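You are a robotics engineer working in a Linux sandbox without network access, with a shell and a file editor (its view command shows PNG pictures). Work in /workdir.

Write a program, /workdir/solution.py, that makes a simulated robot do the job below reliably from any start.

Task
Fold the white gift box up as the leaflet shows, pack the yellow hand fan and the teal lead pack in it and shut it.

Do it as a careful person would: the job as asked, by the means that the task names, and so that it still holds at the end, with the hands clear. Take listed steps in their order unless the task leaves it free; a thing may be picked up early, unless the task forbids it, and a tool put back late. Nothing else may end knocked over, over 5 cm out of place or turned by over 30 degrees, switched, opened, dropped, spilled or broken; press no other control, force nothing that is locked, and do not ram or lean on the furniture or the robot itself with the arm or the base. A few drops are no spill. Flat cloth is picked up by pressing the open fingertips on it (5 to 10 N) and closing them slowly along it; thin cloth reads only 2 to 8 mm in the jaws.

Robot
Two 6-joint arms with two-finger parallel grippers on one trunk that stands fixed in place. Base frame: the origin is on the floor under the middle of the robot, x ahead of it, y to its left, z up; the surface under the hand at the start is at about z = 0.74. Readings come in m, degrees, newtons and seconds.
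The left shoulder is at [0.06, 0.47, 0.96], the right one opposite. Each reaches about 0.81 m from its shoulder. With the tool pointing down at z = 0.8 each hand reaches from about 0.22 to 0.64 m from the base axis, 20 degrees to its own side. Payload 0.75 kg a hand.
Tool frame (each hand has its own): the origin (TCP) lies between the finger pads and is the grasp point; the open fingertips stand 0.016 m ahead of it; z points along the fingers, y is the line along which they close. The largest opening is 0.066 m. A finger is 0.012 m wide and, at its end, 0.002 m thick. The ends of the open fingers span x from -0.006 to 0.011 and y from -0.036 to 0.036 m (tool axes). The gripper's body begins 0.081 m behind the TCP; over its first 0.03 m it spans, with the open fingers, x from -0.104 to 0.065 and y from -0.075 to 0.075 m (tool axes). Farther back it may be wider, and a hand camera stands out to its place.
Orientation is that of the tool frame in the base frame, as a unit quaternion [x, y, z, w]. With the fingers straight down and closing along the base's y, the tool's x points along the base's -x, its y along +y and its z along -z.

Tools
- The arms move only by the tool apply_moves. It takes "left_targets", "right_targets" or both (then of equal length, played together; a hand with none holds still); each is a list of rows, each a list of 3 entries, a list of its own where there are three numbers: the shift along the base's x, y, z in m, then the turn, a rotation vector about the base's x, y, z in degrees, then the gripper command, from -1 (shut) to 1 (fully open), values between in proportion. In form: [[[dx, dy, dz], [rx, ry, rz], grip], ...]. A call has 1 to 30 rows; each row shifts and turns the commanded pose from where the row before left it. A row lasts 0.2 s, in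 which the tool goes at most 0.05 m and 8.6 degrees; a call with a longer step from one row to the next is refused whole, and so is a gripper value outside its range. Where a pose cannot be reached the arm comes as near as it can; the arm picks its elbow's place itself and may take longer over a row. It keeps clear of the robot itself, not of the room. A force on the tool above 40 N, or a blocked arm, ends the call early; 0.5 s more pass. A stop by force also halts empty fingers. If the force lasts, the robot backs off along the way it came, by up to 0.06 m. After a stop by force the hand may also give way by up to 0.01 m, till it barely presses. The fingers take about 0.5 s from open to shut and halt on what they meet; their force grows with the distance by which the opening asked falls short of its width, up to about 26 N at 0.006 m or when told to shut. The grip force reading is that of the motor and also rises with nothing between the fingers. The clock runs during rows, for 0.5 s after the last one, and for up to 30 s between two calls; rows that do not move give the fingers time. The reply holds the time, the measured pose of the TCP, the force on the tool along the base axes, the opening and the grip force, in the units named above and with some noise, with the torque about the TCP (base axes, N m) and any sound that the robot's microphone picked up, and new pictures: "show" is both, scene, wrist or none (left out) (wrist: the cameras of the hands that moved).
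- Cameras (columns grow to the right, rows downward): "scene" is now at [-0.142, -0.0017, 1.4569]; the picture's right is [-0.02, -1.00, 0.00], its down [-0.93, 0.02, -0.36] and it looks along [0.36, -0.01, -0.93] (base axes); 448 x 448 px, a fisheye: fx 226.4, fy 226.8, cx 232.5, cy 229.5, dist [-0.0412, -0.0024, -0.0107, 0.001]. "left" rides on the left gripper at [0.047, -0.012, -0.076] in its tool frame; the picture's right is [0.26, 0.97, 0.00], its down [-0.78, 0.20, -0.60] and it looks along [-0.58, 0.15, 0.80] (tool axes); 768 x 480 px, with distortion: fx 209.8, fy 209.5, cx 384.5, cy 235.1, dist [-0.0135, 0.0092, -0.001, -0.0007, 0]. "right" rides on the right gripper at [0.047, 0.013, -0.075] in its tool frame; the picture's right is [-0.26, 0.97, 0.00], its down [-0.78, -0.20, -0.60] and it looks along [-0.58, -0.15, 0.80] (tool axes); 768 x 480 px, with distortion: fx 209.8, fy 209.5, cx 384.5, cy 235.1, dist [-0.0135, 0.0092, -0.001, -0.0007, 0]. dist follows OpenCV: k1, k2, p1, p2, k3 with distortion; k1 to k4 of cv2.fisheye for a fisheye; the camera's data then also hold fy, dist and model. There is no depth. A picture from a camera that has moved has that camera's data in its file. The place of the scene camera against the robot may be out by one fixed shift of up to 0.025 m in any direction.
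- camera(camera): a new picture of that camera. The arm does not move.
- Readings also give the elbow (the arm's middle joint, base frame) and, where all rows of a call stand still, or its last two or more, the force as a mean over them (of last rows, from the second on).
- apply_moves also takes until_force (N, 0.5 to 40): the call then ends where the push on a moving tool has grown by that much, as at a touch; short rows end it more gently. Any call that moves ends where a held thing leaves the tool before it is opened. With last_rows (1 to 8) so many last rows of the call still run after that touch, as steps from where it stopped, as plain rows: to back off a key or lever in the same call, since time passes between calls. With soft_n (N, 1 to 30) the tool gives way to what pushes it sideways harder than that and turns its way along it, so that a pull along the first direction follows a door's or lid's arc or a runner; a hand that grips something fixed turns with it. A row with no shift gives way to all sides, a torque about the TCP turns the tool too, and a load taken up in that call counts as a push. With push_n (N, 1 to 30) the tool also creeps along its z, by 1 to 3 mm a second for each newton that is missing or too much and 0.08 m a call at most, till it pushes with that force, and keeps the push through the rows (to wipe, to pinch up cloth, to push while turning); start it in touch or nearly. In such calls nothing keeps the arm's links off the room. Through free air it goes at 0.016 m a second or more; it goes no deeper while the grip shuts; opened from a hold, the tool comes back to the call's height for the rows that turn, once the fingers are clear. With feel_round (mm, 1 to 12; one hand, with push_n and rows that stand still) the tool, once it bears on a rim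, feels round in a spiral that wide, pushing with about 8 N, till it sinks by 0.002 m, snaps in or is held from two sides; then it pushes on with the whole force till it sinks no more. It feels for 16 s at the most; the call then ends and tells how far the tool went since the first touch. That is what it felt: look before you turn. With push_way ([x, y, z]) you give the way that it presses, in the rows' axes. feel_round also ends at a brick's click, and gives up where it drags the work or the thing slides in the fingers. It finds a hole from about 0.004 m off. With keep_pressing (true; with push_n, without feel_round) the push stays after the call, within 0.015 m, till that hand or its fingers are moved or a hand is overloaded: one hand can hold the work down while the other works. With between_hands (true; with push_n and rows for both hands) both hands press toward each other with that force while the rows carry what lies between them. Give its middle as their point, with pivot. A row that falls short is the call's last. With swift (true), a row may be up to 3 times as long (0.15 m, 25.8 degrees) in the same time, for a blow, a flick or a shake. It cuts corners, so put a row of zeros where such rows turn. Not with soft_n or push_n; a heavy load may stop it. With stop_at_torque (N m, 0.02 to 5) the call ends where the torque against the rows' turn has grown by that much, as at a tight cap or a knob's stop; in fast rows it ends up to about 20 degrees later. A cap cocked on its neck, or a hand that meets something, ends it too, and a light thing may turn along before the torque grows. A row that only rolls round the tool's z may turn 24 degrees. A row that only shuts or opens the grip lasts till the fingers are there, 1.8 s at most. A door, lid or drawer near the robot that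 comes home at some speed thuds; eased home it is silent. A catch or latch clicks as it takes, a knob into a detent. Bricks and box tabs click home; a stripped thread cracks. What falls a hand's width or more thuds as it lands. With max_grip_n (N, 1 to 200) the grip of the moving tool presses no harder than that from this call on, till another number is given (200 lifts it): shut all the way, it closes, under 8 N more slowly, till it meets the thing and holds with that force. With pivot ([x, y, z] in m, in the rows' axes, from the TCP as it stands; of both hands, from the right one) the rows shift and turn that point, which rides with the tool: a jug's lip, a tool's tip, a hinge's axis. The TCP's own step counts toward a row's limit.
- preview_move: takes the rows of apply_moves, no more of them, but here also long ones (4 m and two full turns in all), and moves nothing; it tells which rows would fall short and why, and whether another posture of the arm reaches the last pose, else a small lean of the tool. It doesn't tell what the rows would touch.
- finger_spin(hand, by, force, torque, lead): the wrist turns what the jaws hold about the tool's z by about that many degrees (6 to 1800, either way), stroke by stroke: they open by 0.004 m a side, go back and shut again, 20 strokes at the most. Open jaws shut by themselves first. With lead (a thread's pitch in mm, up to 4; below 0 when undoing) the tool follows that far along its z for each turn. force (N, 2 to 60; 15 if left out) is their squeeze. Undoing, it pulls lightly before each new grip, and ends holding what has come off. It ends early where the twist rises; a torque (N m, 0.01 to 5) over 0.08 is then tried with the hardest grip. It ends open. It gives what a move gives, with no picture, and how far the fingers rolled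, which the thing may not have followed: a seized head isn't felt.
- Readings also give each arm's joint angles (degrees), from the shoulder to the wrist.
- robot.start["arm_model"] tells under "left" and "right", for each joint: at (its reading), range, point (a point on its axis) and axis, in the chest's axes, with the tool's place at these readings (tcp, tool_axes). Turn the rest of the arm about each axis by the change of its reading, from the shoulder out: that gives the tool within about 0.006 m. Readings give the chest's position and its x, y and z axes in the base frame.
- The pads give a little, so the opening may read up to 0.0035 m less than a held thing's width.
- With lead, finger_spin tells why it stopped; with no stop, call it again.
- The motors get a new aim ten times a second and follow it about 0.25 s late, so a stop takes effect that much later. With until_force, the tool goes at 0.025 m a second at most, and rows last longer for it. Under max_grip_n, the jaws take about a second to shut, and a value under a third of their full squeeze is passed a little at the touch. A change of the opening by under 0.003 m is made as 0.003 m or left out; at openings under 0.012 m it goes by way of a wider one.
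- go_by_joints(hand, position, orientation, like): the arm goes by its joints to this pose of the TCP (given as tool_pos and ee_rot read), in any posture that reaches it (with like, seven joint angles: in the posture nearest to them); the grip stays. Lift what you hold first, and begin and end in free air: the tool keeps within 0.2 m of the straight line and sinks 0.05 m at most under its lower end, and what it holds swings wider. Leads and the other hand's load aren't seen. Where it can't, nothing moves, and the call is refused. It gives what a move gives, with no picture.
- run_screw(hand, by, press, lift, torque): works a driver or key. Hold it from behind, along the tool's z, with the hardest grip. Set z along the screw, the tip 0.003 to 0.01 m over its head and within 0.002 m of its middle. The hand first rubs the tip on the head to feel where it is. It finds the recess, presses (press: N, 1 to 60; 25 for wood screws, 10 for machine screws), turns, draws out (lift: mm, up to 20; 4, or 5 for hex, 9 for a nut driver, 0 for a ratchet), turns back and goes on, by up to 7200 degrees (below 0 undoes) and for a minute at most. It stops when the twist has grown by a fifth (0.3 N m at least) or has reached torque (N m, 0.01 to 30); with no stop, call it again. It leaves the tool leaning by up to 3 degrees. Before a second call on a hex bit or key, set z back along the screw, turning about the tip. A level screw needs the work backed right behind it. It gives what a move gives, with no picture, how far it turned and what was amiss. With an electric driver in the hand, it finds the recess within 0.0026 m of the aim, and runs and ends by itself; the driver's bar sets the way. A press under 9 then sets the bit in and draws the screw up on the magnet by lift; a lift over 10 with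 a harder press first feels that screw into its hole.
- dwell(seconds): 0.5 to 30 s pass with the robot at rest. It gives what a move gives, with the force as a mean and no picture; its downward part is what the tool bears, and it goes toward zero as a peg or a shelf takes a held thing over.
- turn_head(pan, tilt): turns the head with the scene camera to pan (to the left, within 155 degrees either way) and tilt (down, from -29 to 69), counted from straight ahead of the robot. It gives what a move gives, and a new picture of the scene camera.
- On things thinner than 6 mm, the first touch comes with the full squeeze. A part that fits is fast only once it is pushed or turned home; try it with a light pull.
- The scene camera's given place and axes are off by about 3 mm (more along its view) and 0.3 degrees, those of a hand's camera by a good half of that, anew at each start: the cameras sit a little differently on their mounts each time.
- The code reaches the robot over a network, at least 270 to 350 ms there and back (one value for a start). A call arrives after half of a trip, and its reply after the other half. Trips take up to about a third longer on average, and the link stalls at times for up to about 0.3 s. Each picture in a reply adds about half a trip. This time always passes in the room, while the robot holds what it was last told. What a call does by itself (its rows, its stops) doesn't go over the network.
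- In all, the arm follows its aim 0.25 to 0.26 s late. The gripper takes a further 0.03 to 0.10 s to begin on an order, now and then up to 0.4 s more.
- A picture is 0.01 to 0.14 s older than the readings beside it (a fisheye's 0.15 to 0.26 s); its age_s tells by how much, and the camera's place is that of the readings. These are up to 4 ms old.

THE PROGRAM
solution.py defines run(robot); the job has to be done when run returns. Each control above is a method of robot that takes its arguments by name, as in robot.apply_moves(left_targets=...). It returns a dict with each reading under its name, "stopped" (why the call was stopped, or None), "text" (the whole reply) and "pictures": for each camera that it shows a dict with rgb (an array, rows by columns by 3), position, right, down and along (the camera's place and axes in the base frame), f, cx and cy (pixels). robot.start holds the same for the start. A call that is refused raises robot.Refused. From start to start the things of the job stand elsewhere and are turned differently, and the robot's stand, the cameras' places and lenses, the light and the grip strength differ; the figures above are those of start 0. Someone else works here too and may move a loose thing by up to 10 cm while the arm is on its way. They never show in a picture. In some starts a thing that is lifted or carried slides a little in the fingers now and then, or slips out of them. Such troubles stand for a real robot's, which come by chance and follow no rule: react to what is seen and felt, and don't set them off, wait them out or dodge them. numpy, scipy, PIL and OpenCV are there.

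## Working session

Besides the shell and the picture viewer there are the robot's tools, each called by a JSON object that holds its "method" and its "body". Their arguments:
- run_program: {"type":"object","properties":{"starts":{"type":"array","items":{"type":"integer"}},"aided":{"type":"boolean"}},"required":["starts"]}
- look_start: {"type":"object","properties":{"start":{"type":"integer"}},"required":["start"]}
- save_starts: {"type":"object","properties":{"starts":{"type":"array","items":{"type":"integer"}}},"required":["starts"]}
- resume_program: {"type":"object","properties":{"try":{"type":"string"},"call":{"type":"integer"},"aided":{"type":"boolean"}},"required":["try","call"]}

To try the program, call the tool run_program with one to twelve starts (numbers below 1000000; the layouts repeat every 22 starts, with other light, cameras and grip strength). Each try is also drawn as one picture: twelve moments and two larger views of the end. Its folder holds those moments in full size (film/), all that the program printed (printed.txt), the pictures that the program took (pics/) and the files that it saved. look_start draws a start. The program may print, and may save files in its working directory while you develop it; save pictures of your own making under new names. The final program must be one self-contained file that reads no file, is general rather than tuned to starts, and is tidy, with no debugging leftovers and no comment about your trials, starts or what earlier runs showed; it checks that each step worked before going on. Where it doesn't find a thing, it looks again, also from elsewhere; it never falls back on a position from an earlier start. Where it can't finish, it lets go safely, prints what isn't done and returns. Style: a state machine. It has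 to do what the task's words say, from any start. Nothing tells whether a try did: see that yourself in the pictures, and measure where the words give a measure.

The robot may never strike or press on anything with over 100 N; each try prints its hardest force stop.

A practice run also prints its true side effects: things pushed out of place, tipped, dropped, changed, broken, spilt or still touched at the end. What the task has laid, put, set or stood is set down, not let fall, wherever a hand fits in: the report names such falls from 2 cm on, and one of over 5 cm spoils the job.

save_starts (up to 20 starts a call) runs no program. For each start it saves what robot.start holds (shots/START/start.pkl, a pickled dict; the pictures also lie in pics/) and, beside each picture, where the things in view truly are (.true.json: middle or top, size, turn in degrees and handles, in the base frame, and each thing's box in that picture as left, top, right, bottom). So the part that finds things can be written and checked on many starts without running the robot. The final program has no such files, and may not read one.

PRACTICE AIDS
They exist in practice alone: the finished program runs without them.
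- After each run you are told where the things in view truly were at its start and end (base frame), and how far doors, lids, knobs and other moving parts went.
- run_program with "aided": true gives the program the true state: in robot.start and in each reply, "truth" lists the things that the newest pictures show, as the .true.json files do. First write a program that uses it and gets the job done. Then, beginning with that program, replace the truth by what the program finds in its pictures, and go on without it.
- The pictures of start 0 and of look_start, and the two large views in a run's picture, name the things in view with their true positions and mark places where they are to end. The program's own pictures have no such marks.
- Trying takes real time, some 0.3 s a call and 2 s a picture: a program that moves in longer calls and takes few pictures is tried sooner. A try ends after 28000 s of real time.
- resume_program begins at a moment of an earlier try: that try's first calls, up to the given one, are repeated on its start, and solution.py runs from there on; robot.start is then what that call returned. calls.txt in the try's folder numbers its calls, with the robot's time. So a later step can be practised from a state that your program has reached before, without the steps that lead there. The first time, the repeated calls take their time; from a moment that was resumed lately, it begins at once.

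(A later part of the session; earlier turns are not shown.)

```bash
cd /workdir; cat dev/p1_arm.py dev/p2_box.py dev/p3_see.py
```

```text
"""Fold the white gift box, pack the hand fan and the lead pack in it, and shut it."""
import re
from collections import Counter
from collections.abc import Callable
from dataclasses import dataclass
from functools import partial

import cv2
import numpy as np
from scipy.spatial.transform import Rotation

# ---------------------------------------------------------------- geometry and kinematics
# Lengths are in mm and angles in degrees throughout; only the robot's own calls use metres.

HANDS = ('left', 'right')
SIDE = {'left': 1, 'right': -1}
OTHER = {'left': 'right', 'right': 'left'}
TABLE = 740.0
TRUNK_X, TRUNK_Z = 180.0, 830.0             # the edge of the robot's trunk, which overhangs the table
UP = np.array([0.0, 0.0, 1.0])
TIP = np.array([2.5, 0.0, 16.0])            # middle of the shut fingertips in the tool frame
UPPER_ARM = np.array([59.55, 0.0, 300.0])
FOREARM, WRIST = 300.0, 199.8
SPIN_LIMIT = 172


def sin(a):
    return np.sin(np.radians(a))


def cos(a):
    return np.cos(np.radians(a))


def atan2(y, x):
    return np.degrees(np.arctan2(y, x))


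def wrap(a):
    return (a + 180) % 360 - 180


def unit(v):
    v = np.asarray(v, float)
    return v / (np.linalg.norm(v, axis=-1, keepdims=True) + 1e-12)


def rot_x(a):
    return np.array([[1, 0, 0], [0, cos(a), -sin(a)], [0, sin(a), cos(a)]])


def rot_y(a):
    return np.array([[cos(a), 0, sin(a)], [0, 1, 0], [-sin(a), 0, cos(a)]])


def rot_z(a):
    return np.array([[cos(a), -sin(a), 0], [sin(a), cos(a), 0], [0, 0, 1]])


def to_matrix(v):
    return Rotation.from_rotvec(v, degrees=True).as_matrix()


def to_vector(R):
    return Rotation.from_matrix(R).as_rotvec(degrees=True)


def tool_axes(along, closing):
    """Tool orientation with the fingers along one direction and closing as near as can be along another."""
    z = unit(along)
    y = unit(closing - z * np.dot(closing, z))
    return np.array([np.cross(y, z), y, z]).T


def shoulder(hand):
    return np.array([60.0, 470.0 * SIDE[hand], 960.0])


def chain(hand, q):
    """Elbow, wrist, tool orientation and the six joint axes."""
    s = SIDE[hand]
    waist = rot_z(-s * q[0])
    upper = waist @ rot_y(q[1])
    fore = upper @ rot_y(q[2])
    rolled = fore @ rot_z(-s * q[3])
    R = rolled @ rot_y(q[4]) @ rot_z(-s * q[5])
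    elbow = shoulder(hand) + upper @ UPPER_ARM
    axes = [-s * UP, waist[:, 1], waist[:, 1], -s * fore[:, 2], rolled[:, 1], -s * R[:, 2]]
    return elbow, elbow + fore[:, 2] * FOREARM, R, axes


def forward(hand, q):
    _, wrist, R, _ = chain(hand, q)
    return wrist + R[:, 2] * WRIST, R


def inverse(hand, p, R, near=None):
    """Joint angles for a TCP pose, with the wrist bent as at `near` or else down; None if it is out of reach."""
    s = SIDE[hand]
    w = p - R[:, 2] * WRIST - shoulder(hand)
    upper, offset = np.linalg.norm(UPPER_ARM), atan2(UPPER_ARM[0], UPPER_ARM[2])
    c = (w @ w - upper ** 2 - FOREARM ** 2) / (2 * upper * FOREARM)
    if abs(c) > 1:
        return None
    bend, waist = np.degrees(np.arccos(c)), atan2(w[1], w[0])
    lift = atan2(np.hypot(w[0], w[1]), w[2]) - atan2(FOREARM * sin(bend), upper + FOREARM * c) - offset
    M = (rot_z(waist) @ rot_y(lift + bend + offset)).T @ R
    pitch = np.degrees(np.arccos(np.clip(M[2, 2], -1, 1)))
    roll, spin = -s * atan2(M[1, 2], M[0, 2]), -s * atan2(M[2, 1], -M[2, 0])
    arm = [-s * waist, lift, bend + offset]
    postures = [np.array(arm + [roll, pitch, spin]), np.array(arm + [wrap(roll + 180), -pitch, wrap(spin + 180)])]
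    return postures[0] if near is None else min(postures, key=lambda q: np.abs(wrap(q - near)).sum())


def motor_aim(hand, q, lean):
    """The aim under which the soft joints come to rest at q; lean (-1 to 1) is the way each one last turned."""
    elbow, wrist, R, axes = chain(hand, q)
    origins = [shoulder(hand)] * 2 + [elbow] + [wrist] * 3
    weights = (((origins[0] + elbow) / 2, 7.8, 2), ((elbow + wrist) / 2, 7.8, 3), (wrist + R[:, 2] * 80, 8.8, 6))
    load = np.array([sum(axes[j] @ np.cross(at - origins[j], -UP) * n for at, n, upto in weights if j < upto)
                     for j in range(6)]) / 1000
    friction = np.array([0.11, 0.15 + 0.14 * abs(load[1]), 0.33, 0.13, 0.23, 0.18])
    return q + friction * lean - load * [0, 0.19, 0.13, 0.6, 0.3, 0]


# ---------------------------------------------------------------- the box
# Box frame: origin under the middle of the floor, x toward the lid, y to the left.

CARD = 1.5
HALF_W, HALF_L, HEIGHT = 53.5, 118.2, 75.0


def _panels():
    """name -> (parent, point on the hinge, way the flat panel runs from the hinge, outline)."""
    def both(half):
        return half + [(x, -y) for x, y in half[::-1]]

    ear = [(126.5, 116), (124.5, 139), (112.5, 164), (58, 164), (55.3, 160), (55.3, 116)]
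    wing = [(229, 110), (204, 175.5), (175, 175.5), (158, 165), (146, 152), (136, 137), (131, 123), (129.5, 110)]
    panels = {
        'floor': (None, (0, 0), (0, 0), both([(-53.5, 118.2), (53.5, 118.2)])),
        'front': ('floor', (-53.5, 0), (-1, 0), both([(-128.5, 116), (-53.5, 116)])),
        'back': ('floor', (53.5, 0), (1, 0), both([(53.5, 116), (128.5, 116)])),
        'lid': ('back', (128.5, 0), (1, 0), both([(128.5, 110), (233, 110)])),
        'flap': ('lid', (233, 0), (1, 0), both([(233, 106.5), (281, 106.5), (296, 100), (302.5, 85)])),
    }
    for hand, s in SIDE.items():
        for name, parent, y, outline in (
                ('front ear', 'front', 116, [(-x, y) for x, y in ear]),
                ('back ear', 'back', 116, ear),
                ('wing', 'lid', 110, wing),
                ('outer', 'floor', 118.2, [(-54, 118.2), (-54, 193.3), (54, 193.3), (54, 118.2)]),
                ('top', hand + ' outer', 193.3, [(-51.5, 193.3), (-51.5, 198), (51.5, 198), (51.5, 193.3)]),
                ('inner', hand + ' top', 198, [(-51, 198), (-48.5, 271.5), (48.5, 271.5), (51, 198)])):
            panels[hand + ' ' + name] = (parent, (0, s * y), (0, s), [(x, s * y) for x, y in outline])
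    return {name: (parent, np.array([*hinge, 0.0]), np.array([*out, 0.0]), np.array(outline, float))
            for name, (parent, hinge, out, outline) in panels.items()}


PANELS = _panels()
NAMES = list(PANELS)
FOLDS = NAMES[1:]


def _edge_samples():
    """Points along the panels' edges: panel number, place, outward direction and whether it is a cut edge."""
    rows = []
    for i, (parent, hinge, out, outline) in enumerate(PANELS.values()):
        children = [p for p in PANELS.values() if p[0] == NAMES[i]]
        for a, b in zip(outline, np.roll(outline, -1, axis=0)):
            length = np.linalg.norm(b - a)
            normal = unit([b[1] - a[1], a[0] - b[0]])
            normal *= np.sign(normal @ (a - outline.mean(0)))
            if length < 10:
                continue
            for t in np.arange(3, length - 2, 5) / length:
                at = a + t * (b - a)
                crease = any(abs((at - h[:2]) @ o[:2]) < 0.5 and o.any() for _, h, o, _ in children + [PANELS[NAMES[i]]])
                notch = at[0] < -128 and abs(at[1]) < 12
                tab = abs(at[1]) > 271 and 17 < abs(at[0]) < 39
                if not notch and not tab:
                    rows.append((i, *at, *normal, not crease))
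    rows = np.array(rows)
    flat = np.zeros((len(rows), 1))
    return rows[:, 0].astype(int), np.c_[rows[:, 1:3], flat], np.c_[rows[:, 3:5], flat], rows[:, 5] > 0


EDGE_PANEL, EDGE_AT, EDGE_OUT, EDGE_CUT = _edge_samples()


def lineage(name):
    return [name] + lineage(PANELS[name][0]) if name else []


CARRIES = np.array([[fold in lineage(name) for fold in FOLDS] for name in NAMES])


class Box:
    """Where the box lies (x, y, yaw) and how far each crease is folded."""

    def __init__(self, place, folds=None):
        self.place = np.array(place, float)
        self.folds = dict(folds or dict.fromkeys(FOLDS, 0.0))

    def but(self, folds=None, place=None):
        return Box(self.place if place is None else place, {**self.folds, **(folds or {})})

    def on_the_way(self, place, count):
        """The box at so many even stages of a slide to another place."""
        return [self.but(place=stage) for stage in np.linspace(self.place, place, count)]

    @property
    def axes(self):
        return rot_z(self.place[2])

    def point(self, x, y, z):
        return self.axes @ [x, y, z] + [self.place[0], self.place[1], TABLE]

    def local(self, p):
        return (p - self.point(0, 0, 0)) @ self.axes

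    def frames(self):
        """name -> (R, t) that takes a point of the flat blank's middle plane to the room."""
        frames = {'floor': (self.axes, self.point(0, 0, CARD / 2))}
        for name in FOLDS:
            parent, hinge, out, _ = PANELS[name]
            R, t = frames[parent]
            turn = (rot_y(-out[0] * self.folds[name]) if out[0] else rot_x(out[1] * self.folds[name]))
            frames[name] = (R @ turn, t + R @ (hinge - turn @ hinge))
        return frames


def first_hit(frames, origin, through):
    """How far each ray from origin goes till it meets card, as a share of the way to its point `through`."""
    nearest = np.full(len(through), np.inf)
    for name, (R, t) in frames.items():
        start, way = (origin - t) @ R, (through - origin) @ R
        share = -start[2] / np.where(np.abs(way[:, 2]) < 1e-9, 1e-9, way[:, 2])
        at = start[:2] + share[:, None] * way[:, :2]
        outline = PANELS[name][3]
        side = np.roll(outline, -1, axis=0) - outline
        cross = side[:, 0] * (at[:, 1:] - outline[:, 1]) - side[:, 1] * (at[:, :1] - outline[:, 0])
        inside = ((cross >= 0).all(1) | (cross <= 0).all(1)) & (share > 0)
        nearest = np.where(inside, np.minimum(nearest, share), nearest)
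    return nearest


# ---------------------------------------------------------------- seeing

def is_mat(c):
    return (c[..., 1] > 1.3 * c[..., 0] + 3) & (c[..., 1] > 1.02 * c[..., 2]) & (c[..., 0] < 95)


def is_card(c, mat):
    """Without colour, and lighter than the robot's own grey, going by how light the mat is."""
    return (c[..., 0] > 0.78 * c[..., 1]) & (c[..., 2] > 0.68 * c[..., 1]) & (c[..., 1] > 0.78 * mat[1])


class View:
    """One picture, with the camera's pose as it was read and as it is reckoned to be."""

    def __init__(self, name, reply):
        picture = reply['pictures'][name]
        self.name, self.lens = name, picture
        self.rgb = cv2.GaussianBlur(np.asarray(picture['rgb'], np.float32), (0, 0), 0.7)
        u, _, v = np.linalg.svd(np.array([picture['right'], picture['down'], picture['along']]).T)
        self.read = (np.array(picture['position']) * 1000, u @ v)
        self.at, self.axes = self.read
        self.joints = joint_readings(reply, name) if name in HANDS else None
        self.slack = np.zeros(6)
        mat = self.rgb[is_mat(self.rgb)]
        self.mat = np.median(mat, axis=0) if len(mat) > 500 else np.array([40.0, 90.0, 65.0])

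    def corrected(self, error):
        """The camera's pose, given the errors of the joints' zeros and of its mount."""
        at, axes = self.read
        if self.joints is None:
            return at + error[:3], to_matrix(error[3:]) @ axes
        p0, R0 = forward(self.name, self.joints)
        p, R = forward(self.name, self.joints + error[:6])
        return p + R @ ((at - p0) @ R0 + error[6:9]), R @ to_matrix(error[9:]) @ R0.T @ axes

    def locate(self, error):
        at, axes = self.corrected(error)
        self.at, self.axes = at + self.slack[:3], to_matrix(self.slack[3:]) @ axes

    def pixels(self, points):
        return self.through_lens((np.asarray(points) - self.at) @ self.axes)

    def through_lens(self, q):
        d = self.lens['dist']
        if self.lens['model'] == 'fisheye':
            r = np.hypot(q[..., 0], q[..., 1]) + 1e-9
            angle = np.arctan2(r, q[..., 2])
            k = angle * np.polyval([d[3], d[2], d[1], d[0], 1], angle ** 2) / r
            x, y = q[..., 0] * k, q[..., 1] * k
        else:
            depth = np.maximum(q[..., 2], 0.01)
            a, b = q[..., 0] / depth, q[..., 1] / depth
            r2 = np.minimum(a * a + b * b, 9)
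            k = np.polyval([d[4], d[1], d[0], 1], r2)
            x = a * k + 2 * d[2] * a * b + d[3] * (r2 + 2 * a * a)
            y = b * k + d[2] * (r2 + 2 * b * b) + 2 * d[3] * a * b
        return np.stack([self.lens['cx'] + self.lens['f'] * x, self.lens['cy'] + self.lens['fy'] * y], -1)

    def colours(self, pixels):
        pixels = np.clip(pixels, -50, 2000).astype(np.float32)
        return cv2.remap(self.rgb, pixels[..., 0], pixels[..., 1], cv2.INTER_LINEAR)

    def from_above(self, xs, ys, height):
        x, y = np.meshgrid(xs, ys, indexing='ij')
        return self.colours(self.pixels(np.stack([x, y, np.full_like(x, TABLE + height)], -1)))


def joint_readings(reply, hand):
    return np.array(reply[hand + '_joint angles'])[[0, 1, 3, 4, 5, 6]]


def find_blank(view):
    """Rough place of the flat blank in a picture of the scene camera, or None."""
    step, reach = 4.0, 85
    xs, ys = np.arange(-200, 1000, step), np.arange(-700, 700, step)
    top = view.from_above(xs, ys, CARD)
    mat = is_mat(top)
    card = is_card(top, view.mat) & (cv2.blur(mat.astype(np.float32), (61, 61)) > 0.03)
    evidence = card.astype(np.float32) - mat
    best = (0.45, None)
    for yaw in range(-180, 180, 3):
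        shape = np.zeros((2 * reach + 1, 2 * reach + 1), np.uint8)
        for *_, outline in PANELS.values():
            cv2.fillPoly(shape, [np.round((outline @ rot_z(yaw)[:2, :2].T)[:, ::-1] / step + reach).astype(np.int32)], 1)
        pattern = 2.0 * shape - cv2.dilate(shape, np.ones((13, 13)))
        score = cv2.matchTemplate(evidence, pattern.astype(np.float32), cv2.TM_CCORR) / np.abs(pattern).sum()
        i, j = np.unravel_index(score.argmax(), score.shape)
        if score[i, j] > best[0]:
            best = (score[i, j], Box([xs[i + reach], ys[j + reach], yaw]))
    return best[1]


def fingertip_pixels(views):
    """The near corners of the two open fingertips, from several pictures of one hand's camera."""
    view = views[0]
    lightest = np.max([v.rgb[..., 1] for v in views], axis=0)
    found = []
    for s in (1, -1):
        guess = np.round(fingertip_guess(view, s, np.zeros(12))).astype(int)
        patch = lightest[guess[1] - 16:guess[1] + 17, guess[0] - 16:guess[0] + 17]
        patch = cv2.resize(patch, None, fx=4, fy=4, interpolation=cv2.INTER_LINEAR)
        dark, light = np.percentile(patch, (4, 70))
        v, u = np.nonzero(patch < (dark + light) / 2)
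        outward = (-0.7 * s, -0.7) if s * SIDE[view.name] < 0 else (-0.25 * s, -0.97)
        k = np.argmax(u * outward[0] + v * outward[1])
        clear = light > 2.2 * dark and 4 < u[k] < 128 and 4 < v[k] < 128
        found.append(guess - 16 + (np.array([u[k], v[k]]) + 0.5) / 4 - 0.5 if clear else None)
    return found


def fingertip_guess(view, s, error):
    p, R = forward(view.name, view.joints + error[:6])
    at, axes = view.corrected(error)
    return view.through_lens((p + R @ [8.5, 33.0 * s, 16.0] - at) @ axes)


def model_edges(view, frames):
    """The edge samples in view: their numbers, places, pixels, pixel normals, and whether card lies behind."""
    R = np.array([frames[name][0] for name in NAMES])[EDGE_PANEL]
    at = np.einsum('nij,nj->ni', R, EDGE_AT) + np.array([frames[name][1] for name in NAMES])[EDGE_PANEL]
    out, face = np.einsum('nij,nj->ni', R, EDGE_OUT), R[:, :, 2]
    facing = (face * unit(view.at - at)).sum(1)
    at = at + face * np.sign(facing)[:, None] * CARD / 2
    pixel = view.pixels(at)
    along = unit(view.pixels(at + np.cross(face, out)) - pixel)
    normal = view.pixels(at + out) - pixel
    normal = unit(normal - along * (normal * along).sum(1)[:, None])
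    height, width = view.rgb.shape[:2]
    distance = np.linalg.norm(at - view.at, axis=1)
    seen = ((np.abs(facing) > 0.12) & ((at - view.at) @ view.axes[:, 2] > 0.3 * distance)
            & (pixel > 4).all(1) & (pixel < [width - 5, height - 5]).all(1))
    k = np.nonzero(seen)[0]
    aside = unit(out[k] - unit(at[k] - view.at) * (out[k] * unit(at[k] - view.at)).sum(1)[:, None]) * 3
    hidden = first_hit(frames, view.at, at[k]) < 1 - 8 / distance[k]
    behind = first_hit(frames, view.at, at[k] + aside) < np.inf
    k, behind = k[~hidden], behind[~hidden]
    return k, at[k], pixel[k], normal[k], behind


def match_edges(view, frames, reach):
    """For each edge sample, where the picture shows the edge: number, place, normal and miss in pixels."""
    k, at, pixel, normal, behind = model_edges(view, frames)
    k, at, pixel, normal = k[~behind], at[~behind], pixel[~behind], normal[~behind]
    if not len(k):
        return k, at, normal, np.zeros(0)
    steps = np.arange(-reach - 4, reach + 4.1, 0.5)
    profile = view.colours(pixel[:, None] + steps[:, None] * normal[:, None])
    drop = profile[:, 6:-10, 0] - profile[:, 10:-6, 0]
    drop *= is_card(profile[:, :-16], view.mat) & is_mat(profile[:, 16:])
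    rows, best = np.arange(len(k)), drop.argmax(1)
    good = (drop[rows, best] > 15) & (best > 0) & (best < drop.shape[1] - 1)
    best = np.clip(best, 1, drop.shape[1] - 2)
    a, b, c = drop[rows, best - 1], drop[rows, best], drop[rows, best + 1]
    miss = steps[8:-8][best] + 0.25 * (a - c) / np.minimum(a - 2 * b + c, -1e-6) * ((a > 0) & (c > 0))
    return k[good], at[good], normal[good], miss[good]


class Sight:
    """Fits the box model to pictures, and learns on the way how far the arms and cameras are out."""

    PRIOR = {'left': [1.5, 1.5, 1.5, 3, 3, 3, 2, 2, 2, 0.25, 0.25, 0.25], 'scene': [15, 15, 15, 0.3, 0.3, 0.3]}
    PRIOR['right'] = PRIOR['left']
    SLACK = np.array([0.7, 0.7, 0.7, 0.12, 0.12, 0.12])

    def __init__(self):
        self.error = {name: np.zeros(len(prior)) for name, prior in self.PRIOR.items()}
        self.fingertips = {}

    def _camera_slope(self, view):
        """How the camera's pose changes with each error."""
        error = self.error[view.name]
        at, axes = view.corrected(error)
        moved = [view.corrected(error + 0.01 * e) for e in np.eye(len(error))]
        return np.array([np.r_[a - at, to_vector(R @ axes.T)] for a, R in moved]).T / 0.01

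    def _fingertip_rows(self, hand):
        view, found = self.fingertips[hand]
        error = self.error[hand]
        for s, pixel in zip((1, -1), found):
            if pixel is not None:
                guess = fingertip_guess(view, s, error)
                yield np.array([fingertip_guess(view, s, error + 0.01 * e) - guess for e in np.eye(12)]).T / 0.01, pixel - guess

    def fit(self, views, box, reaches, place_doubt=(30, 30, 10), fold_doubt=None, learn=False):
        """Moves box onto the pictures. Gives the number of edge points that agree."""
        start, fold_doubt = box.but(), fold_doubt or {}
        names = list(self.PRIOR) if learn else []
        doubt = [place_doubt, [fold_doubt.get(name, 0.01) for name in FOLDS]]
        doubt += [self.PRIOR[name] for name in names] + [self.SLACK] * len(views)
        ends = np.cumsum([len(d) for d in doubt])
        span = [slice(end - len(d), end) for end, d in zip(ends, doubt)]
        weight = 1 / np.concatenate(doubt) ** 2
        for reach in reaches:
            off = [box.place - start.place, [box.folds[name] - start.folds[name] for name in FOLDS]]
            off = np.concatenate(off + [self.error[name] for name in names] + [v.slack for v in views])
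            frames, slopes, misses = box.frames(), [], []
            for view, own in zip(views, span[-len(views):]):
                view.locate(self.error[view.name])
                k, at, normal, miss = match_edges(view, frames, reach)
                pixel = view.pixels(at)
                shift = np.stack([((view.pixels(at + 0.1 * e) - pixel) * normal).sum(1) / 0.1 for e in np.eye(3)], 1)

                def turn(centre):
                    return np.radians(np.cross(at - centre, shift))

                slope = np.zeros((len(k), len(off)))
                slope[:, :3] = np.c_[shift[:, :2], turn(box.point(0, 0, 0))[:, 2]]
                for j, name in enumerate(FOLDS):
                    R, t = frames[name]
                    axis = R @ np.cross(PANELS[name][2], UP)
                    slope[:, 3 + j] = turn(R @ PANELS[name][1] + t) @ axis * CARRIES[EDGE_PANEL[k], j]
                slope[:, own] = -np.c_[shift, turn(view.at)]
                if learn:
                    slope[:, span[2 + names.index(view.name)]] = slope[:, own] @ self._camera_slope(view)
                slopes.append(slope)
                misses.append(miss)
            slope, miss = np.vstack(slopes), np.concatenate(misses)
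            fixed, pull = np.diag(weight), -weight * off
            for hand in self.fingertips if learn else ():
                block = span[2 + names.index(hand)]
                for rows, gap in self._fingertip_rows(hand):
                    fixed[block, block] += rows.T @ rows / 0.7 ** 2
                    pull[block] += rows.T @ gap / 0.7 ** 2
            step = np.zeros(len(off))
            for scale in np.geomspace(reach, max(reach / 8, 0.6), 6):
                trust = 1 / (1 + ((miss - slope @ step) / scale) ** 2) ** 2
                step = np.linalg.solve(fixed + (slope.T * trust) @ slope, pull + slope.T @ (trust * miss))
            box.place += step[:3]
            for name, change in zip(FOLDS, step[span[1]]):
                box.folds[name] += change
            for name, block in zip(names, span[2:]):
                self.error[name] = self.error[name] + step[block]
            for view, own in zip(views, span[-len(views):]):
                view.slack = view.slack + step[own]
        for view in views:
            view.locate(self.error[view.name])
        return int((np.abs(miss - slope @ step) < 1.2).sum())


class Outlines:
    """Card and mat as each camera sees them on the table's plane, to compare with the shadows that a box casts there."""

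    STEP = 3.0
    XS, YS = np.arange(170, 590, STEP), np.arange(-480, 480, STEP)

    def __init__(self, views):
        self.views, self.evidence = views, []
        for view in views:
            top = view.from_above(self.XS, self.YS, 0)
            clear_of_trunk = (self.XS > 245) | (view.at[0] > TRUNK_X)
            self.evidence.append((is_card(top, view.mat) & clear_of_trunk[:, None]).astype(np.int8) - is_mat(top))

    def score(self, box):
        """Card less mat within the shadows; corners under the table count against the box."""
        corners = [PANELS[name][3] @ R[:, :2].T + t for name, (R, t) in box.frames().items()]
        points, ends = np.vstack(corners), np.cumsum([len(c) for c in corners])
        score = -2 * np.maximum(TABLE - 3 - points[:, 2], 0).sum()
        for view, evidence in zip(self.views, self.evidence):
            cast = view.at + (points - view.at) * (view.at[2] - TABLE) / np.maximum(view.at[2] - points[:, 2:], 20)
            cells = np.round((cast[:, 1::-1] - [self.YS[0], self.XS[0]]) * 16 / self.STEP).astype(np.int32)
            shadow = np.zeros(evidence.shape, np.uint8)
            for panel in np.split(cells, ends[:-1]):
                cv2.fillConvexPoly(shadow, panel, 1, shift=4)
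            score += evidence[shadow > 0].sum()
        return score

    def search(self, box, folds):
        """The box moved, and with these folds changed, to fit best: by drawing ever closer round the best guesses."""
        def guess(values):
            return box.but(dict(zip(folds, values[3:])), values[:3])

        def merit(values):
            return self.score(guess(values)) - 12 * np.sum(((values - start) / doubt) ** 2)

        start = np.array([*box.place, *(box.folds[name] for name in folds)])
        doubt, random = np.array([45.0, 45.0, 14.0] + [25.0] * len(folds)), np.random.default_rng(0)
        middle, spread = start, np.diag(doubt ** 2)
        for _ in range(12):
            guesses = sorted([middle, *random.multivariate_normal(middle, spread, 30 + 12 * len(start))], key=merit)
            best = np.array(guesses[-len(guesses) // 6:])
            spread = 0.85 * np.cov(best.T) + 0.15 * spread
            middle = best.mean(0)
        return guess(middle)
```

```bash
cd /workdir; cat dev/p3t_things.py dev/p4_move.py dev/p5_hands.py
```

```text
# ---------------------------------------------------------------- the things to pack
# A thing's frame: origin on the table under its middle, x along it (the fan's toward the end of its handle).

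def is_yellow(c):
    """Colours here are relative to the mat's."""
    return (c[..., 0] > 1.7 * c[..., 1]) & (c[..., 2] < 0.88 * c[..., 1]) & (c[..., 1] > 0.55)


def is_teal(c):
    red, blue = c[..., 0] / (c[..., 1] + 0.01) - 1, c[..., 2] / (c[..., 1] + 0.01) - 1
    return (blue > 0.14) & (blue < 0.45) & (blue > 0.5 * red) & (red > 0.05) & (c[..., 1] > 0.9)


def block(*ends):
    """Corners of a block from its ends, each as x, half width, bottom and top."""
    return np.array([(x, y, z) for x, half, *heights in ends for y in (-half, half) for z in heights], float)


def drum(centre, tilt, *rings):
    """Points round a drum from its rings, each as height along the axis and radius."""
    a = np.arange(0, 360, 20)
    return np.vstack([np.c_[r * cos(a), r * sin(a), np.full(len(a), h)] for h, r in rings]) @ rot_y(tilt).T + centre


@dataclass(eq=False)
class Thing:
    name: str
    colour: Callable
    parts: list     # convex solids
    yaws: tuple     # turns after which it looks the same
    grip: tuple     # where the fingertips go
    width: float    # across the jaws
    clear: float    # how far from the middle of the table it is out of the way
    bed: tuple      # its place in the box: x, y, yaw
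    prop: float     # how high over the floor it is let go
    cant: tuple     # how it is tipped then
    nudge: float    # how far it is pushed toward the back wall, to leave room for the flap

    def solids(self, place):
        return [part @ rot_z(place[2]).T + [place[0], place[1], TABLE] for part in self.parts]

    def turn(self, start, end):
        """The least turn that makes the thing at one place look as it does at the other."""
        return wrap((end[2] - start[2]) * len(self.yaws)) / len(self.yaws)


# The pack lies across the box, and the handle of the head-heavy fan rests on it.
LEAD_PACK = Thing('lead pack', is_teal, [block((-45, 12, 0, 22), (45, 12, 0, 22))], yaws=(0, 180),
                  grip=(0, 0, 7), width=23, clear=320, bed=(1, 56, 180), prop=3, cant=(-14, 0, 0), nudge=10)
HAND_FAN = Thing('hand fan', is_yellow, [drum((-58.6, 0, 33.5), 13, (-27.5, 27), (27.5, 30)), block((-32, 16, 12, 42), (78, 16, 0, 25))],
                 yaws=(0,), grip=(-4, 0, 14), width=33, clear=400, bed=(5, 0, 90), prop=8, cant=(0, -11, 0), nudge=0)
THINGS = (LEAD_PACK, HAND_FAN)
TABLE_XS, TABLE_YS = np.arange(170, 660, 3.0), np.arange(-660, 660, 3.0)


def outline_sum(solids, view, evidence):
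    """The sum of the evidence within the outline of the solids, and the outline's area, in pixels."""
    hulls = [view.pixels(solid) for solid in solids]
    corner = np.floor(np.vstack(hulls).min(0)) - 1
    size = np.clip(np.ceil(np.vstack(hulls).max(0)) + 2 - corner, 1, 600).astype(int)
    zoom = int(np.clip(240 // size.max(), 1, 6))
    mask = np.zeros(size[::-1] * zoom, np.uint8)
    for hull in hulls:
        points = np.clip(((hull - corner + 0.5) * zoom - 0.5) * 16, -20000, 20000).astype(np.int32)
        cv2.fillConvexPoly(mask, cv2.convexHull(points), 1, shift=4)
    mask = cv2.resize(mask.astype(np.float32), tuple(size), interpolation=cv2.INTER_AREA)
    window = cv2.warpAffine(evidence, np.c_[np.eye(2), -corner], tuple(size), flags=cv2.INTER_NEAREST)
    return float((mask * window).sum()), float(mask.sum())


def climb(score, place):
    """Shifts and turns a place, in ever smaller steps, for as long as its score grows."""
    best = score(place)
    for size in (12, 6, 3, 1.5, 0.7):
        for _ in range(10):
            steps = np.vstack([rot_z(place[2]).T * [1, 1, 0.8], [[-sin(place[2]), cos(place[2]), turn] for turn in (1, -1)]]) * size
            tries = place + np.vstack([steps, -steps])
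            scores = list(map(score, tries))
            if max(scores) <= best:
                break
            best, place = max(scores), tries[int(np.argmax(scores))]
    return place


def find_thing(thing, view, near=None):
    """How well a picture shows a thing (up to 1), and its place (x, y, yaw); with near, it is sought only round there."""
    coloured = thing.colour(view.rgb / view.mat).astype(np.float32)
    evidence = np.where(coloured, 1, -1.0 * is_mat(view.rgb)).astype(np.float32)
    x, y = np.meshgrid(TABLE_XS, TABLE_YS, indexing='ij')
    pixels = np.clip(view.pixels(np.stack([x, y, np.full_like(x, TABLE + 20)], -1)), -50, 2000).astype(np.float32)
    blob = cv2.remap(coloured, pixels[..., 0], pixels[..., 1], cv2.INTER_NEAREST) > 0
    if near is not None:
        blob &= np.hypot(x - near[0], y - near[1]) < 240
    _, labels = cv2.connectedComponents(cv2.dilate(blob.astype(np.uint8), np.ones((5, 5))))
    sizes = np.bincount(labels[blob], minlength=1)
    if sizes.max() < 40:
        return 0, None

    def score(place):
        return outline_sum(thing.solids(place), view, evidence)[0]

    middle = np.c_[x[blob], y[blob]][labels[blob] == sizes.argmax()].mean(0)
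    starts = sorted((np.array([*middle, yaw]) for yaw in range(0, 360 // len(thing.yaws), 20)), key=score)
    place = max((climb(score, start) for start in starts[-5:]), key=score)
    if place[0] > TABLE_XS[-1]:
        return 0, None
    solids = thing.solids(place)
    within, area = outline_sum(solids, view, coloured)
    spilt = outline_sum([1.5 * solid - 0.5 * solid.mean(0) for solid in solids], view, coloured)[0] - within
    return (score(place) - spilt) / (area + 1), place

# ---------------------------------------------------------------- moving

class Trouble(Exception):
    """A step did not go as it should."""


class Pose:
    """Middle of the fingertips, tool axes, opening of the jaws, and the force that the tips are to exert."""

    def __init__(self, tip, axes, gap=0.0, force=(0, 0, 0)):
        self.tip, self.axes, self.gap, self.force = np.array(tip, float), axes, gap, np.array(force, float)

    def but(self, by=(0, 0, 0), **changes):
        pose = Pose(**{**vars(self), **changes})
        pose.tip = pose.tip + by
        return pose

    def turned(self, centre, vector):
        R = to_matrix(vector)
        return Pose(centre + R @ (self.tip - centre), R @ self.axes, self.gap, R @ self.force)

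    def toward(self, goal, share):
        turn = to_matrix(to_vector(goal.axes @ self.axes.T) * share)
        return Pose(self.tip + (goal.tip - self.tip) * share, turn @ self.axes,
                    self.gap + (goal.gap - self.gap) * share, self.force + (goal.force - self.force) * share)

    def joints(self, hand, near=None):
        return inverse(hand, self.tip - self.axes @ TIP, self.axes, near)


def levers(hand, q):
    """Torque about each joint (N m) for each newton at the fingertips."""
    elbow, wrist, R, axes = chain(hand, q)
    tip = wrist + R @ (TIP + [0, 0, WRIST])
    return np.cross(axes, tip - np.array([shoulder(hand)] * 2 + [elbow] + [wrist] * 3)) / 1000


class Arms:
    """Moves the fingertips to true poses, allowing for the soft joints and the errors of their readings."""

    STIFFNESS = np.radians([43, 265, 227, 10, 37, 10])      # of the joints, in N m a degree

    def __init__(self, robot):
        self.robot, self.reply, self.sight = robot, robot.start, Sight()
        self.aim = {hand: self.read_pose(hand) for hand in HANDS}
        self.goal = {hand: self.pose(hand) for hand in HANDS}
        self.lean = {hand: np.zeros(6) for hand in HANDS}
        self.trim = {hand: np.zeros(6) for hand in HANDS}
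        self.clicks = 0

    def call(self, control, **arguments):
        try:
            reply = getattr(self.robot, control)(**arguments)
        except self.robot.Refused as refusal:
            raise Trouble(f'{control} was refused: {refusal}') from refusal
        self.reply = {**self.reply, 'pictures': {}, **reply}
        self.clicks += sum(line.count('click') for line in reply['text'].splitlines() if line.startswith('heard'))
        return self.reply

    def read_pose(self, hand):
        return np.array(self.reply[hand + '_tool_pos']) * 1000, Rotation.from_quat(self.reply[hand + '_ee_rot']).as_matrix()

    def offsets(self, hand):
        return self.sight.error[hand][:6]

    def joints(self, hand):
        q = joint_readings(self.reply, hand)
        exact = inverse(hand, *self.read_pose(hand), q)
        return (q if exact is None or np.abs(exact - q).max() > 2 else exact) + self.offsets(hand)

    def gap(self, hand):
        return self.reply[hand + '_width'] * 1000

    def pose(self, hand):
        p, R = forward(hand, self.joints(hand))
        return Pose(p + R @ TIP, R, self.gap(hand))

    def solve(self, hand, pose, near):
        """The joint angles for a pose that are next to `near`, with the wrist's spin kept off its stop."""
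        q = pose.joints(hand, near)
        if q is None:
            raise Trouble(f'the {hand} hand cannot reach {pose.tip.round()}')
        q[5] = np.clip(near[5] + wrap(q[5] - near[5]), *(self.offsets(hand)[5] + np.array([-1, 1]) * SPIN_LIMIT))
        return q

    def goal_joints(self, hand):
        return self.solve(hand, self.goal[hand], self.joints(hand))

    def jump(self, hand, pose):
        """Goes to a pose by the joints, which also puts the robot's aim and ours in step again."""
        q = self.solve(hand, pose, self.joints(hand))
        p, R = self._aim(hand, pose, q)
        self.call('go_by_joints', hand=hand, position=(p / 1000).tolist(), orientation=Rotation.from_matrix(R).as_quat().tolist(),
                  like=np.insert(q - self.offsets(hand), 2, 0).tolist())
        self.aim[hand], self.goal[hand] = (p, R), pose

    def _aim(self, hand, pose, q):
        aim = motor_aim(hand, q - self.offsets(hand), self.lean[hand]) + self.trim[hand]
        return forward(hand, aim + levers(hand, q) @ pose.force / self.STIFFNESS)

    def _row(self, hand, pose, q):
        """The row that takes the aim on to pose, and the joints there."""
        after = self.solve(hand, pose, q)
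        self.lean[hand] = np.clip(self.lean[hand] + (after - q) / 0.04, -1, 1)
        p, R = self._aim(hand, pose, after)
        shift, turn = p - self.aim[hand][0], to_vector(R @ self.aim[hand][1].T)
        if np.linalg.norm(shift) + np.linalg.norm(turn) < 1e-6:
            shift, turn = np.zeros(3), np.zeros(3)
        share = min(1, 49 / (np.linalg.norm(shift) + 1e-9), 8.5 / (np.linalg.norm(turn) + 1e-9))
        self.aim[hand] = (self.aim[hand][0] + shift * share, to_matrix(turn * share) @ self.aim[hand][1])
        return [(shift * share / 1000).tolist(), (turn * share).tolist(), float(np.clip(pose.gap / 33 - 1, -1, 1))], after

    def _steps(self, paths, step, turn):
        """The poses of each hand from row to row."""
        paths = {hand: [self.goal[hand]] + (path if isinstance(path, list) else [path]) for hand, path in paths.items()}
        steps = []
        for i in range(1, max(map(len, paths.values()))):
            legs = {hand: (path[min(i, len(path)) - 1], path[min(i, len(path) - 1)]) for hand, path in paths.items()}
            count = 1 + int(max(max(np.linalg.norm(b.tip - a.tip) / step, np.linalg.norm(b.force - a.force) / 4,
                                    np.linalg.norm(to_vector(b.axes @ a.axes.T)) / turn) for a, b in legs.values()) - 1e-6)
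            steps += [{hand: a.toward(b, k / count) for hand, (a, b) in legs.items()} for k in range(1, count + 1)]
        return steps

    def move(self, paths, step=30, turn=7, rest=0, show='none', sliding=False, **options):
        """Takes each hand in paths through its poses, by at most step mm and turn degrees in 0.2 s.

        One jolt on the way is borne with. With sliding, card may also slip out of the jaws."""
        steps, jolts = self._steps(paths, step, turn), 0
        if any(pose.joints(hand) is None for poses in steps for hand, pose in poses.items()):
            raise Trouble('a pose is out of reach')
        steps += steps[-1:] * rest
        while steps:
            targets = {}
            for hand in paths:
                q, targets[hand + '_targets'] = self.goal_joints(hand), []
                for poses in steps[:30]:
                    row, q = self._row(hand, poses[hand], q)
                    targets[hand + '_targets'].append(row)
                    self.goal[hand] = poses[hand]
            self.call('apply_moves', show=show if len(steps) <= 30 else 'none', **targets, **options)
            why = self.reply['stopped'] or ('a pose is out of reach' if 'out of reach' in self.reply['text'] else '')
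            if not why:
                steps = steps[30:]
                continue
            self.recover(paths)
            jolts += 'force' in why
            row = re.search(r'row (\d+)', why)
            if not row or not (sliding if 'left the tool' in why else 'force' in why and jolts < 2):
                raise Trouble(why)
            steps = steps[min(int(row.group(1)), len(steps) - 1):]

    def recover(self, moved):
        """After a stop, which makes both arms go slack: those that moved stay put, the other takes up its goal again."""
        goals = {hand: self.pose(hand).but(gap=self.goal[hand].gap) if hand in moved else self.goal[hand] for hand in HANDS}
        for hand in sorted(HANDS, key=lambda hand: hand in moved):
            self.jump(hand, goals[hand])

    def shortfall(self, hand):
        return self.goal_joints(hand) - self.joints(hand)

    def settle(self, *hands):
        """In free air: nudges the joints that friction has caught off their goal, and learns what they still fall short by."""
        caught = [hand for hand in hands if np.linalg.norm(self.goal[hand].tip - self.pose(hand).tip) > 3]
        for hand in caught:
            short = self.shortfall(hand)
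            self.lean[hand] = np.where(np.abs(short) > 0.12, np.sign(short), self.lean[hand])
        if caught:
            self.move({hand: self.goal[hand] for hand in caught}, rest=2)
        for hand in hands:
            self.trim[hand] = self.trim[hand] + 0.7 * np.clip(self.shortfall(hand), -0.5, 0.5)

    def view(self, camera):
        if camera not in self.reply['pictures']:
            self.call('camera', camera=camera)
        view = View(camera, self.reply)
        view.locate(self.sight.error[camera])
        return view



# ---------------------------------------------------------------- working at the box
# Places and directions are given in the box's frame for the left hand, and mirrored for the right.

X, Y = np.array([1.0, 0.0, 0.0]), np.array([0.0, 1.0, 0.0])
OPEN = 66.0
CAMERAS = ('scene',) + HANDS


def lean(inward=0, ahead=0):
    """The way the fingers point: down, but turned toward the other hand and toward the lid."""
    return rot_x(-inward) @ rot_y(-ahead) @ -UP


def arc(hinge, out, angle, radius):
    """The point at that radius on a panel that lay along `out` and has been folded up by angle."""
    return hinge + (out * cos(angle) + UP * sin(angle)) * radius


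def lookout(hand, x, y, height, spin=45, inward=0, ahead=0):
    """A pose in the base frame from which a hand's camera looks at the table."""
    s = SIDE[hand]
    return Pose([x, y, TABLE + height], rot_x(-s * inward) @ rot_y(-ahead) @ rot_z(-s * spin) @ tool_axes(-UP, Y), OPEN)


def stretched(hand, pose):
    q = pose.joints(hand)
    return q is None or q[2] < 34 or q[1] > 66


def within_reach(hand, pose, least=0, about=None):
    """The pose with the hand leaning back toward the shoulder as far as the arm needs, if need be about one axis only."""
    axis = unit(np.cross(UP, shoulder(hand) - pose.tip))
    axis = axis if about is None else about * np.sign(about @ axis)
    poses = [pose.but(axes=to_matrix(axis * angle) @ pose.axes) for angle in range(least, 36)]
    return next((near for near in poses if not stretched(hand, near)), poses[-1])


class Hands(Arms):
    """Poses, small moves and looks at the box."""

    def __init__(self, robot):
        super().__init__(robot)
        self.box = None         # the box as it was last seen or felt
        self.plan = None        # the box as the step in hand is to leave it
        self.latched = set()    # folds that no longer move

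    @property
    def headroom(self):
        return 175.0 if self.box and self.box.folds['back'] > 45 else 120.0

    def mirror(self, hand):
        return self.box.axes * [1, SIDE[hand], 1]

    def local(self, hand, point):
        return self.box.local(point) * [1, SIDE[hand], 1]

    def at(self, hand, point, along=-UP, closing=Y, gap=0, finger=0, force=(0, 0, 0), frame=None):
        """A pose with the point between the fingertips, or at the one on the side `finger` (1 or -1) of closing."""
        R, origin = frame or (self.box.axes, self.box.point(0, 0, 0))
        M = R * [1, SIDE[hand], 1]
        axes = tool_axes(M @ along, M @ closing * SIDE[hand])
        return Pose(origin + M @ point - axes[:, 1] * SIDE[hand] * finger * gap / 2, axes, gap, self.mirror(hand) @ force)

    def overhead(self, hand, pose):
        """The pose raised over everything on the table, and drawn in as far as the arm needs."""
        pose = pose.but(tip=[*pose.tip[:2], max(pose.tip[2], TABLE + self.headroom)], force=(0, 0, 0))
        nearer = (pose.but(unit(shoulder(hand) - pose.tip) * [mm, mm, 0]) for mm in range(0, 300, 8))
        return next((near for near in nearer if not stretched(hand, near)), pose)

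    def travel(self, goals):
        """Takes each hand up, across by its joints, and down to its goal."""
        paths = {}
        for hand, goal in goals.items():
            ends = [self.overhead(hand, pose) for pose in (self.goal[hand], goal)]
            a, b = (pose.joints(hand) for pose in ends)
            if a is None or b is None:
                raise Trouble('a pose is out of reach')
            across = [forward(hand, q) for q in np.linspace(a, b, 5)[1:]]
            paths[hand] = [ends[0], *(self.overhead(hand, Pose(p + R @ TIP, R, goal.gap)) for p, R in across), goal]
        self.move(paths, step=45, turn=8.3)
        self.settle(*goals)

    def go_aside(self, *hands):
        """Takes hands out of each other's way, to where their cameras see the box."""
        x, y, _ = self.box.place
        self.travel({hand: self.at(hand, [10, 200, self.headroom + 20], lean(10), Y - 0.15 * X, OPEN,
                                   frame=(np.eye(3), np.array([x, y if y * SIDE[hand] > 0 else 0, TABLE]))) for hand in hands})

    def hold(self, hand, pose, brace=(0, 0, 0)):
        """Presses the box on the table with the shut fingertips; brace is a side force against the other hand's."""
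        self.travel({hand: pose.but(8 * UP)})
        self.move({hand: [pose, pose.but(force=-13 * UP), pose.but(force=self.mirror(hand) @ brace - 13 * UP)]}, step=4)

    def pin(self, hand, pose, brace=(0, 0, 0)):
        """Holds the box down, and has the other hand's camera make sure that it is still where it was."""
        place = self.box.place.copy()
        self.hold(hand, pose, brace)
        self.inspect([OTHER[hand]])
        if np.linalg.norm(self.box.place - place) > 15:
            raise Trouble('the box has moved')

    def let_go(self, hand):
        """Lifts a hand that holds the box down and takes it aside."""
        pose = self.pose(hand).but(gap=self.goal[hand].gap)
        self.move({hand: [pose, pose.but(15 * UP), self.overhead(hand, pose)]})
        self.go_aside(hand)

    def pinches(self, hand):
        return self.gap(hand) > 0.4

    def check_pinch(self, hand, what):
        if not self.pinches(hand):
            raise Trouble(f'the {what} is not in the {hand} jaws')

    def scoop(self, hand, hinge, out, length, tilt=8, depth=24, firm=1.0):
        """Lifts a flat panel by its edge with the pad of one open finger, and pinches it upright.

        Gives a maker of poses for that finger on the panel's arc. A try that slips leaves the edge a
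        little raised, which gives the next one a better purchase."""
        def finger(angle, radius, push=0, down=0, gap=OPEN, tilt=tilt):
            force = -arc(0, out, angle, push * firm) - down * UP
            pose = self.at(hand, arc(centre, out, angle, radius), -arc(0, out, 90 - tilt, 1), out, gap, 1, force)
            return within_reach(hand, pose, about=pose.axes[:, 1])

        for _ in range(5):
            centre = np.array([*hinge, 0.0])
            self.travel({hand: finger(0, length + 3.5).but(8 * UP)})
            self.move({hand: [finger(0, length + 3.5), finger(0, length + 3.5, down=2.5), finger(0, length, 4, 2)]}, step=4, rest=2)
            pose = self.pose(hand)
            touch = self.local(hand, pose.tip + pose.axes[:, 1] * SIDE[hand] * OPEN / 2) - centre
            centre = centre + touch @ UP * UP + np.clip(touch @ out - length, -2, 2) * out
            self.move({hand: [finger(0, length, 3.5, 1)] + [finger(angle, length, 3) for angle in (0, 3, 15, 27, 39, 51, 63)]})
            self.move({hand: [finger(72, length - 4), finger(80, length - 24), finger(83, length - depth, gap=26)]}, step=10, rest=1)
            self.move({hand: finger(87, length - depth, gap=0, tilt=3)}, step=10, rest=3)
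            if self.pinches(hand):
                return finger
            firm = min(firm + 0.05, 1)
        raise Trouble(f'the {hand} hand could not lift a panel off the table')

    def fit(self, views, box, place_doubt=(20, 20, 8), folds=None):
        """Fits a box's place and these folds, or else all that stand loose, to the edges in the pictures."""
        folds = folds or {name: 9 for name, angle in box.folds.items() if abs(angle) > 5 and name not in self.latched}
        return self.sight.fit(views, box, (25, 15, 8, 4, 3), place_doubt, folds)

    def look(self, cameras, **doubts):
        """Brings the box up to date where it can have changed only a little."""
        self.fit([self.view(camera) for camera in cameras], self.box, **doubts)

    def inspect(self, cameras, folds=(), trust=250):
        """Finds the box anew. It is taken to be as planned, unless a wide search over its place and these folds beats that by trust."""
        views = [self.view(camera) for camera in cameras]
        outlines = Outlines(views)
        rivals = [self.plan.but()] + [outlines.search(box, folds) for box in dict.fromkeys((self.plan, self.box))]
        merits = [self.fit(views, box) + outlines.score(box) for box in rivals]
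        merits[0] += trust
        self.box = self.plan = rivals[int(np.argmax(merits))]

    def verify(self, cameras, *folds):
        """Makes sure that these folds have come out as planned."""
        plan = self.plan
        self.inspect(cameras, folds)
        for name in folds:
            if abs(self.box.folds[name] - plan.folds[name]) > 22:
                raise Trouble(f'the {name} fold stands at {self.box.folds[name]:.0f} degrees, not {plan.folds[name]:.0f}')

    def confirm(self, *folds):
        """Takes both hands aside, and verifies the box from there."""
        self.go_aside(*HANDS)
        self.verify(HANDS, *folds)
```

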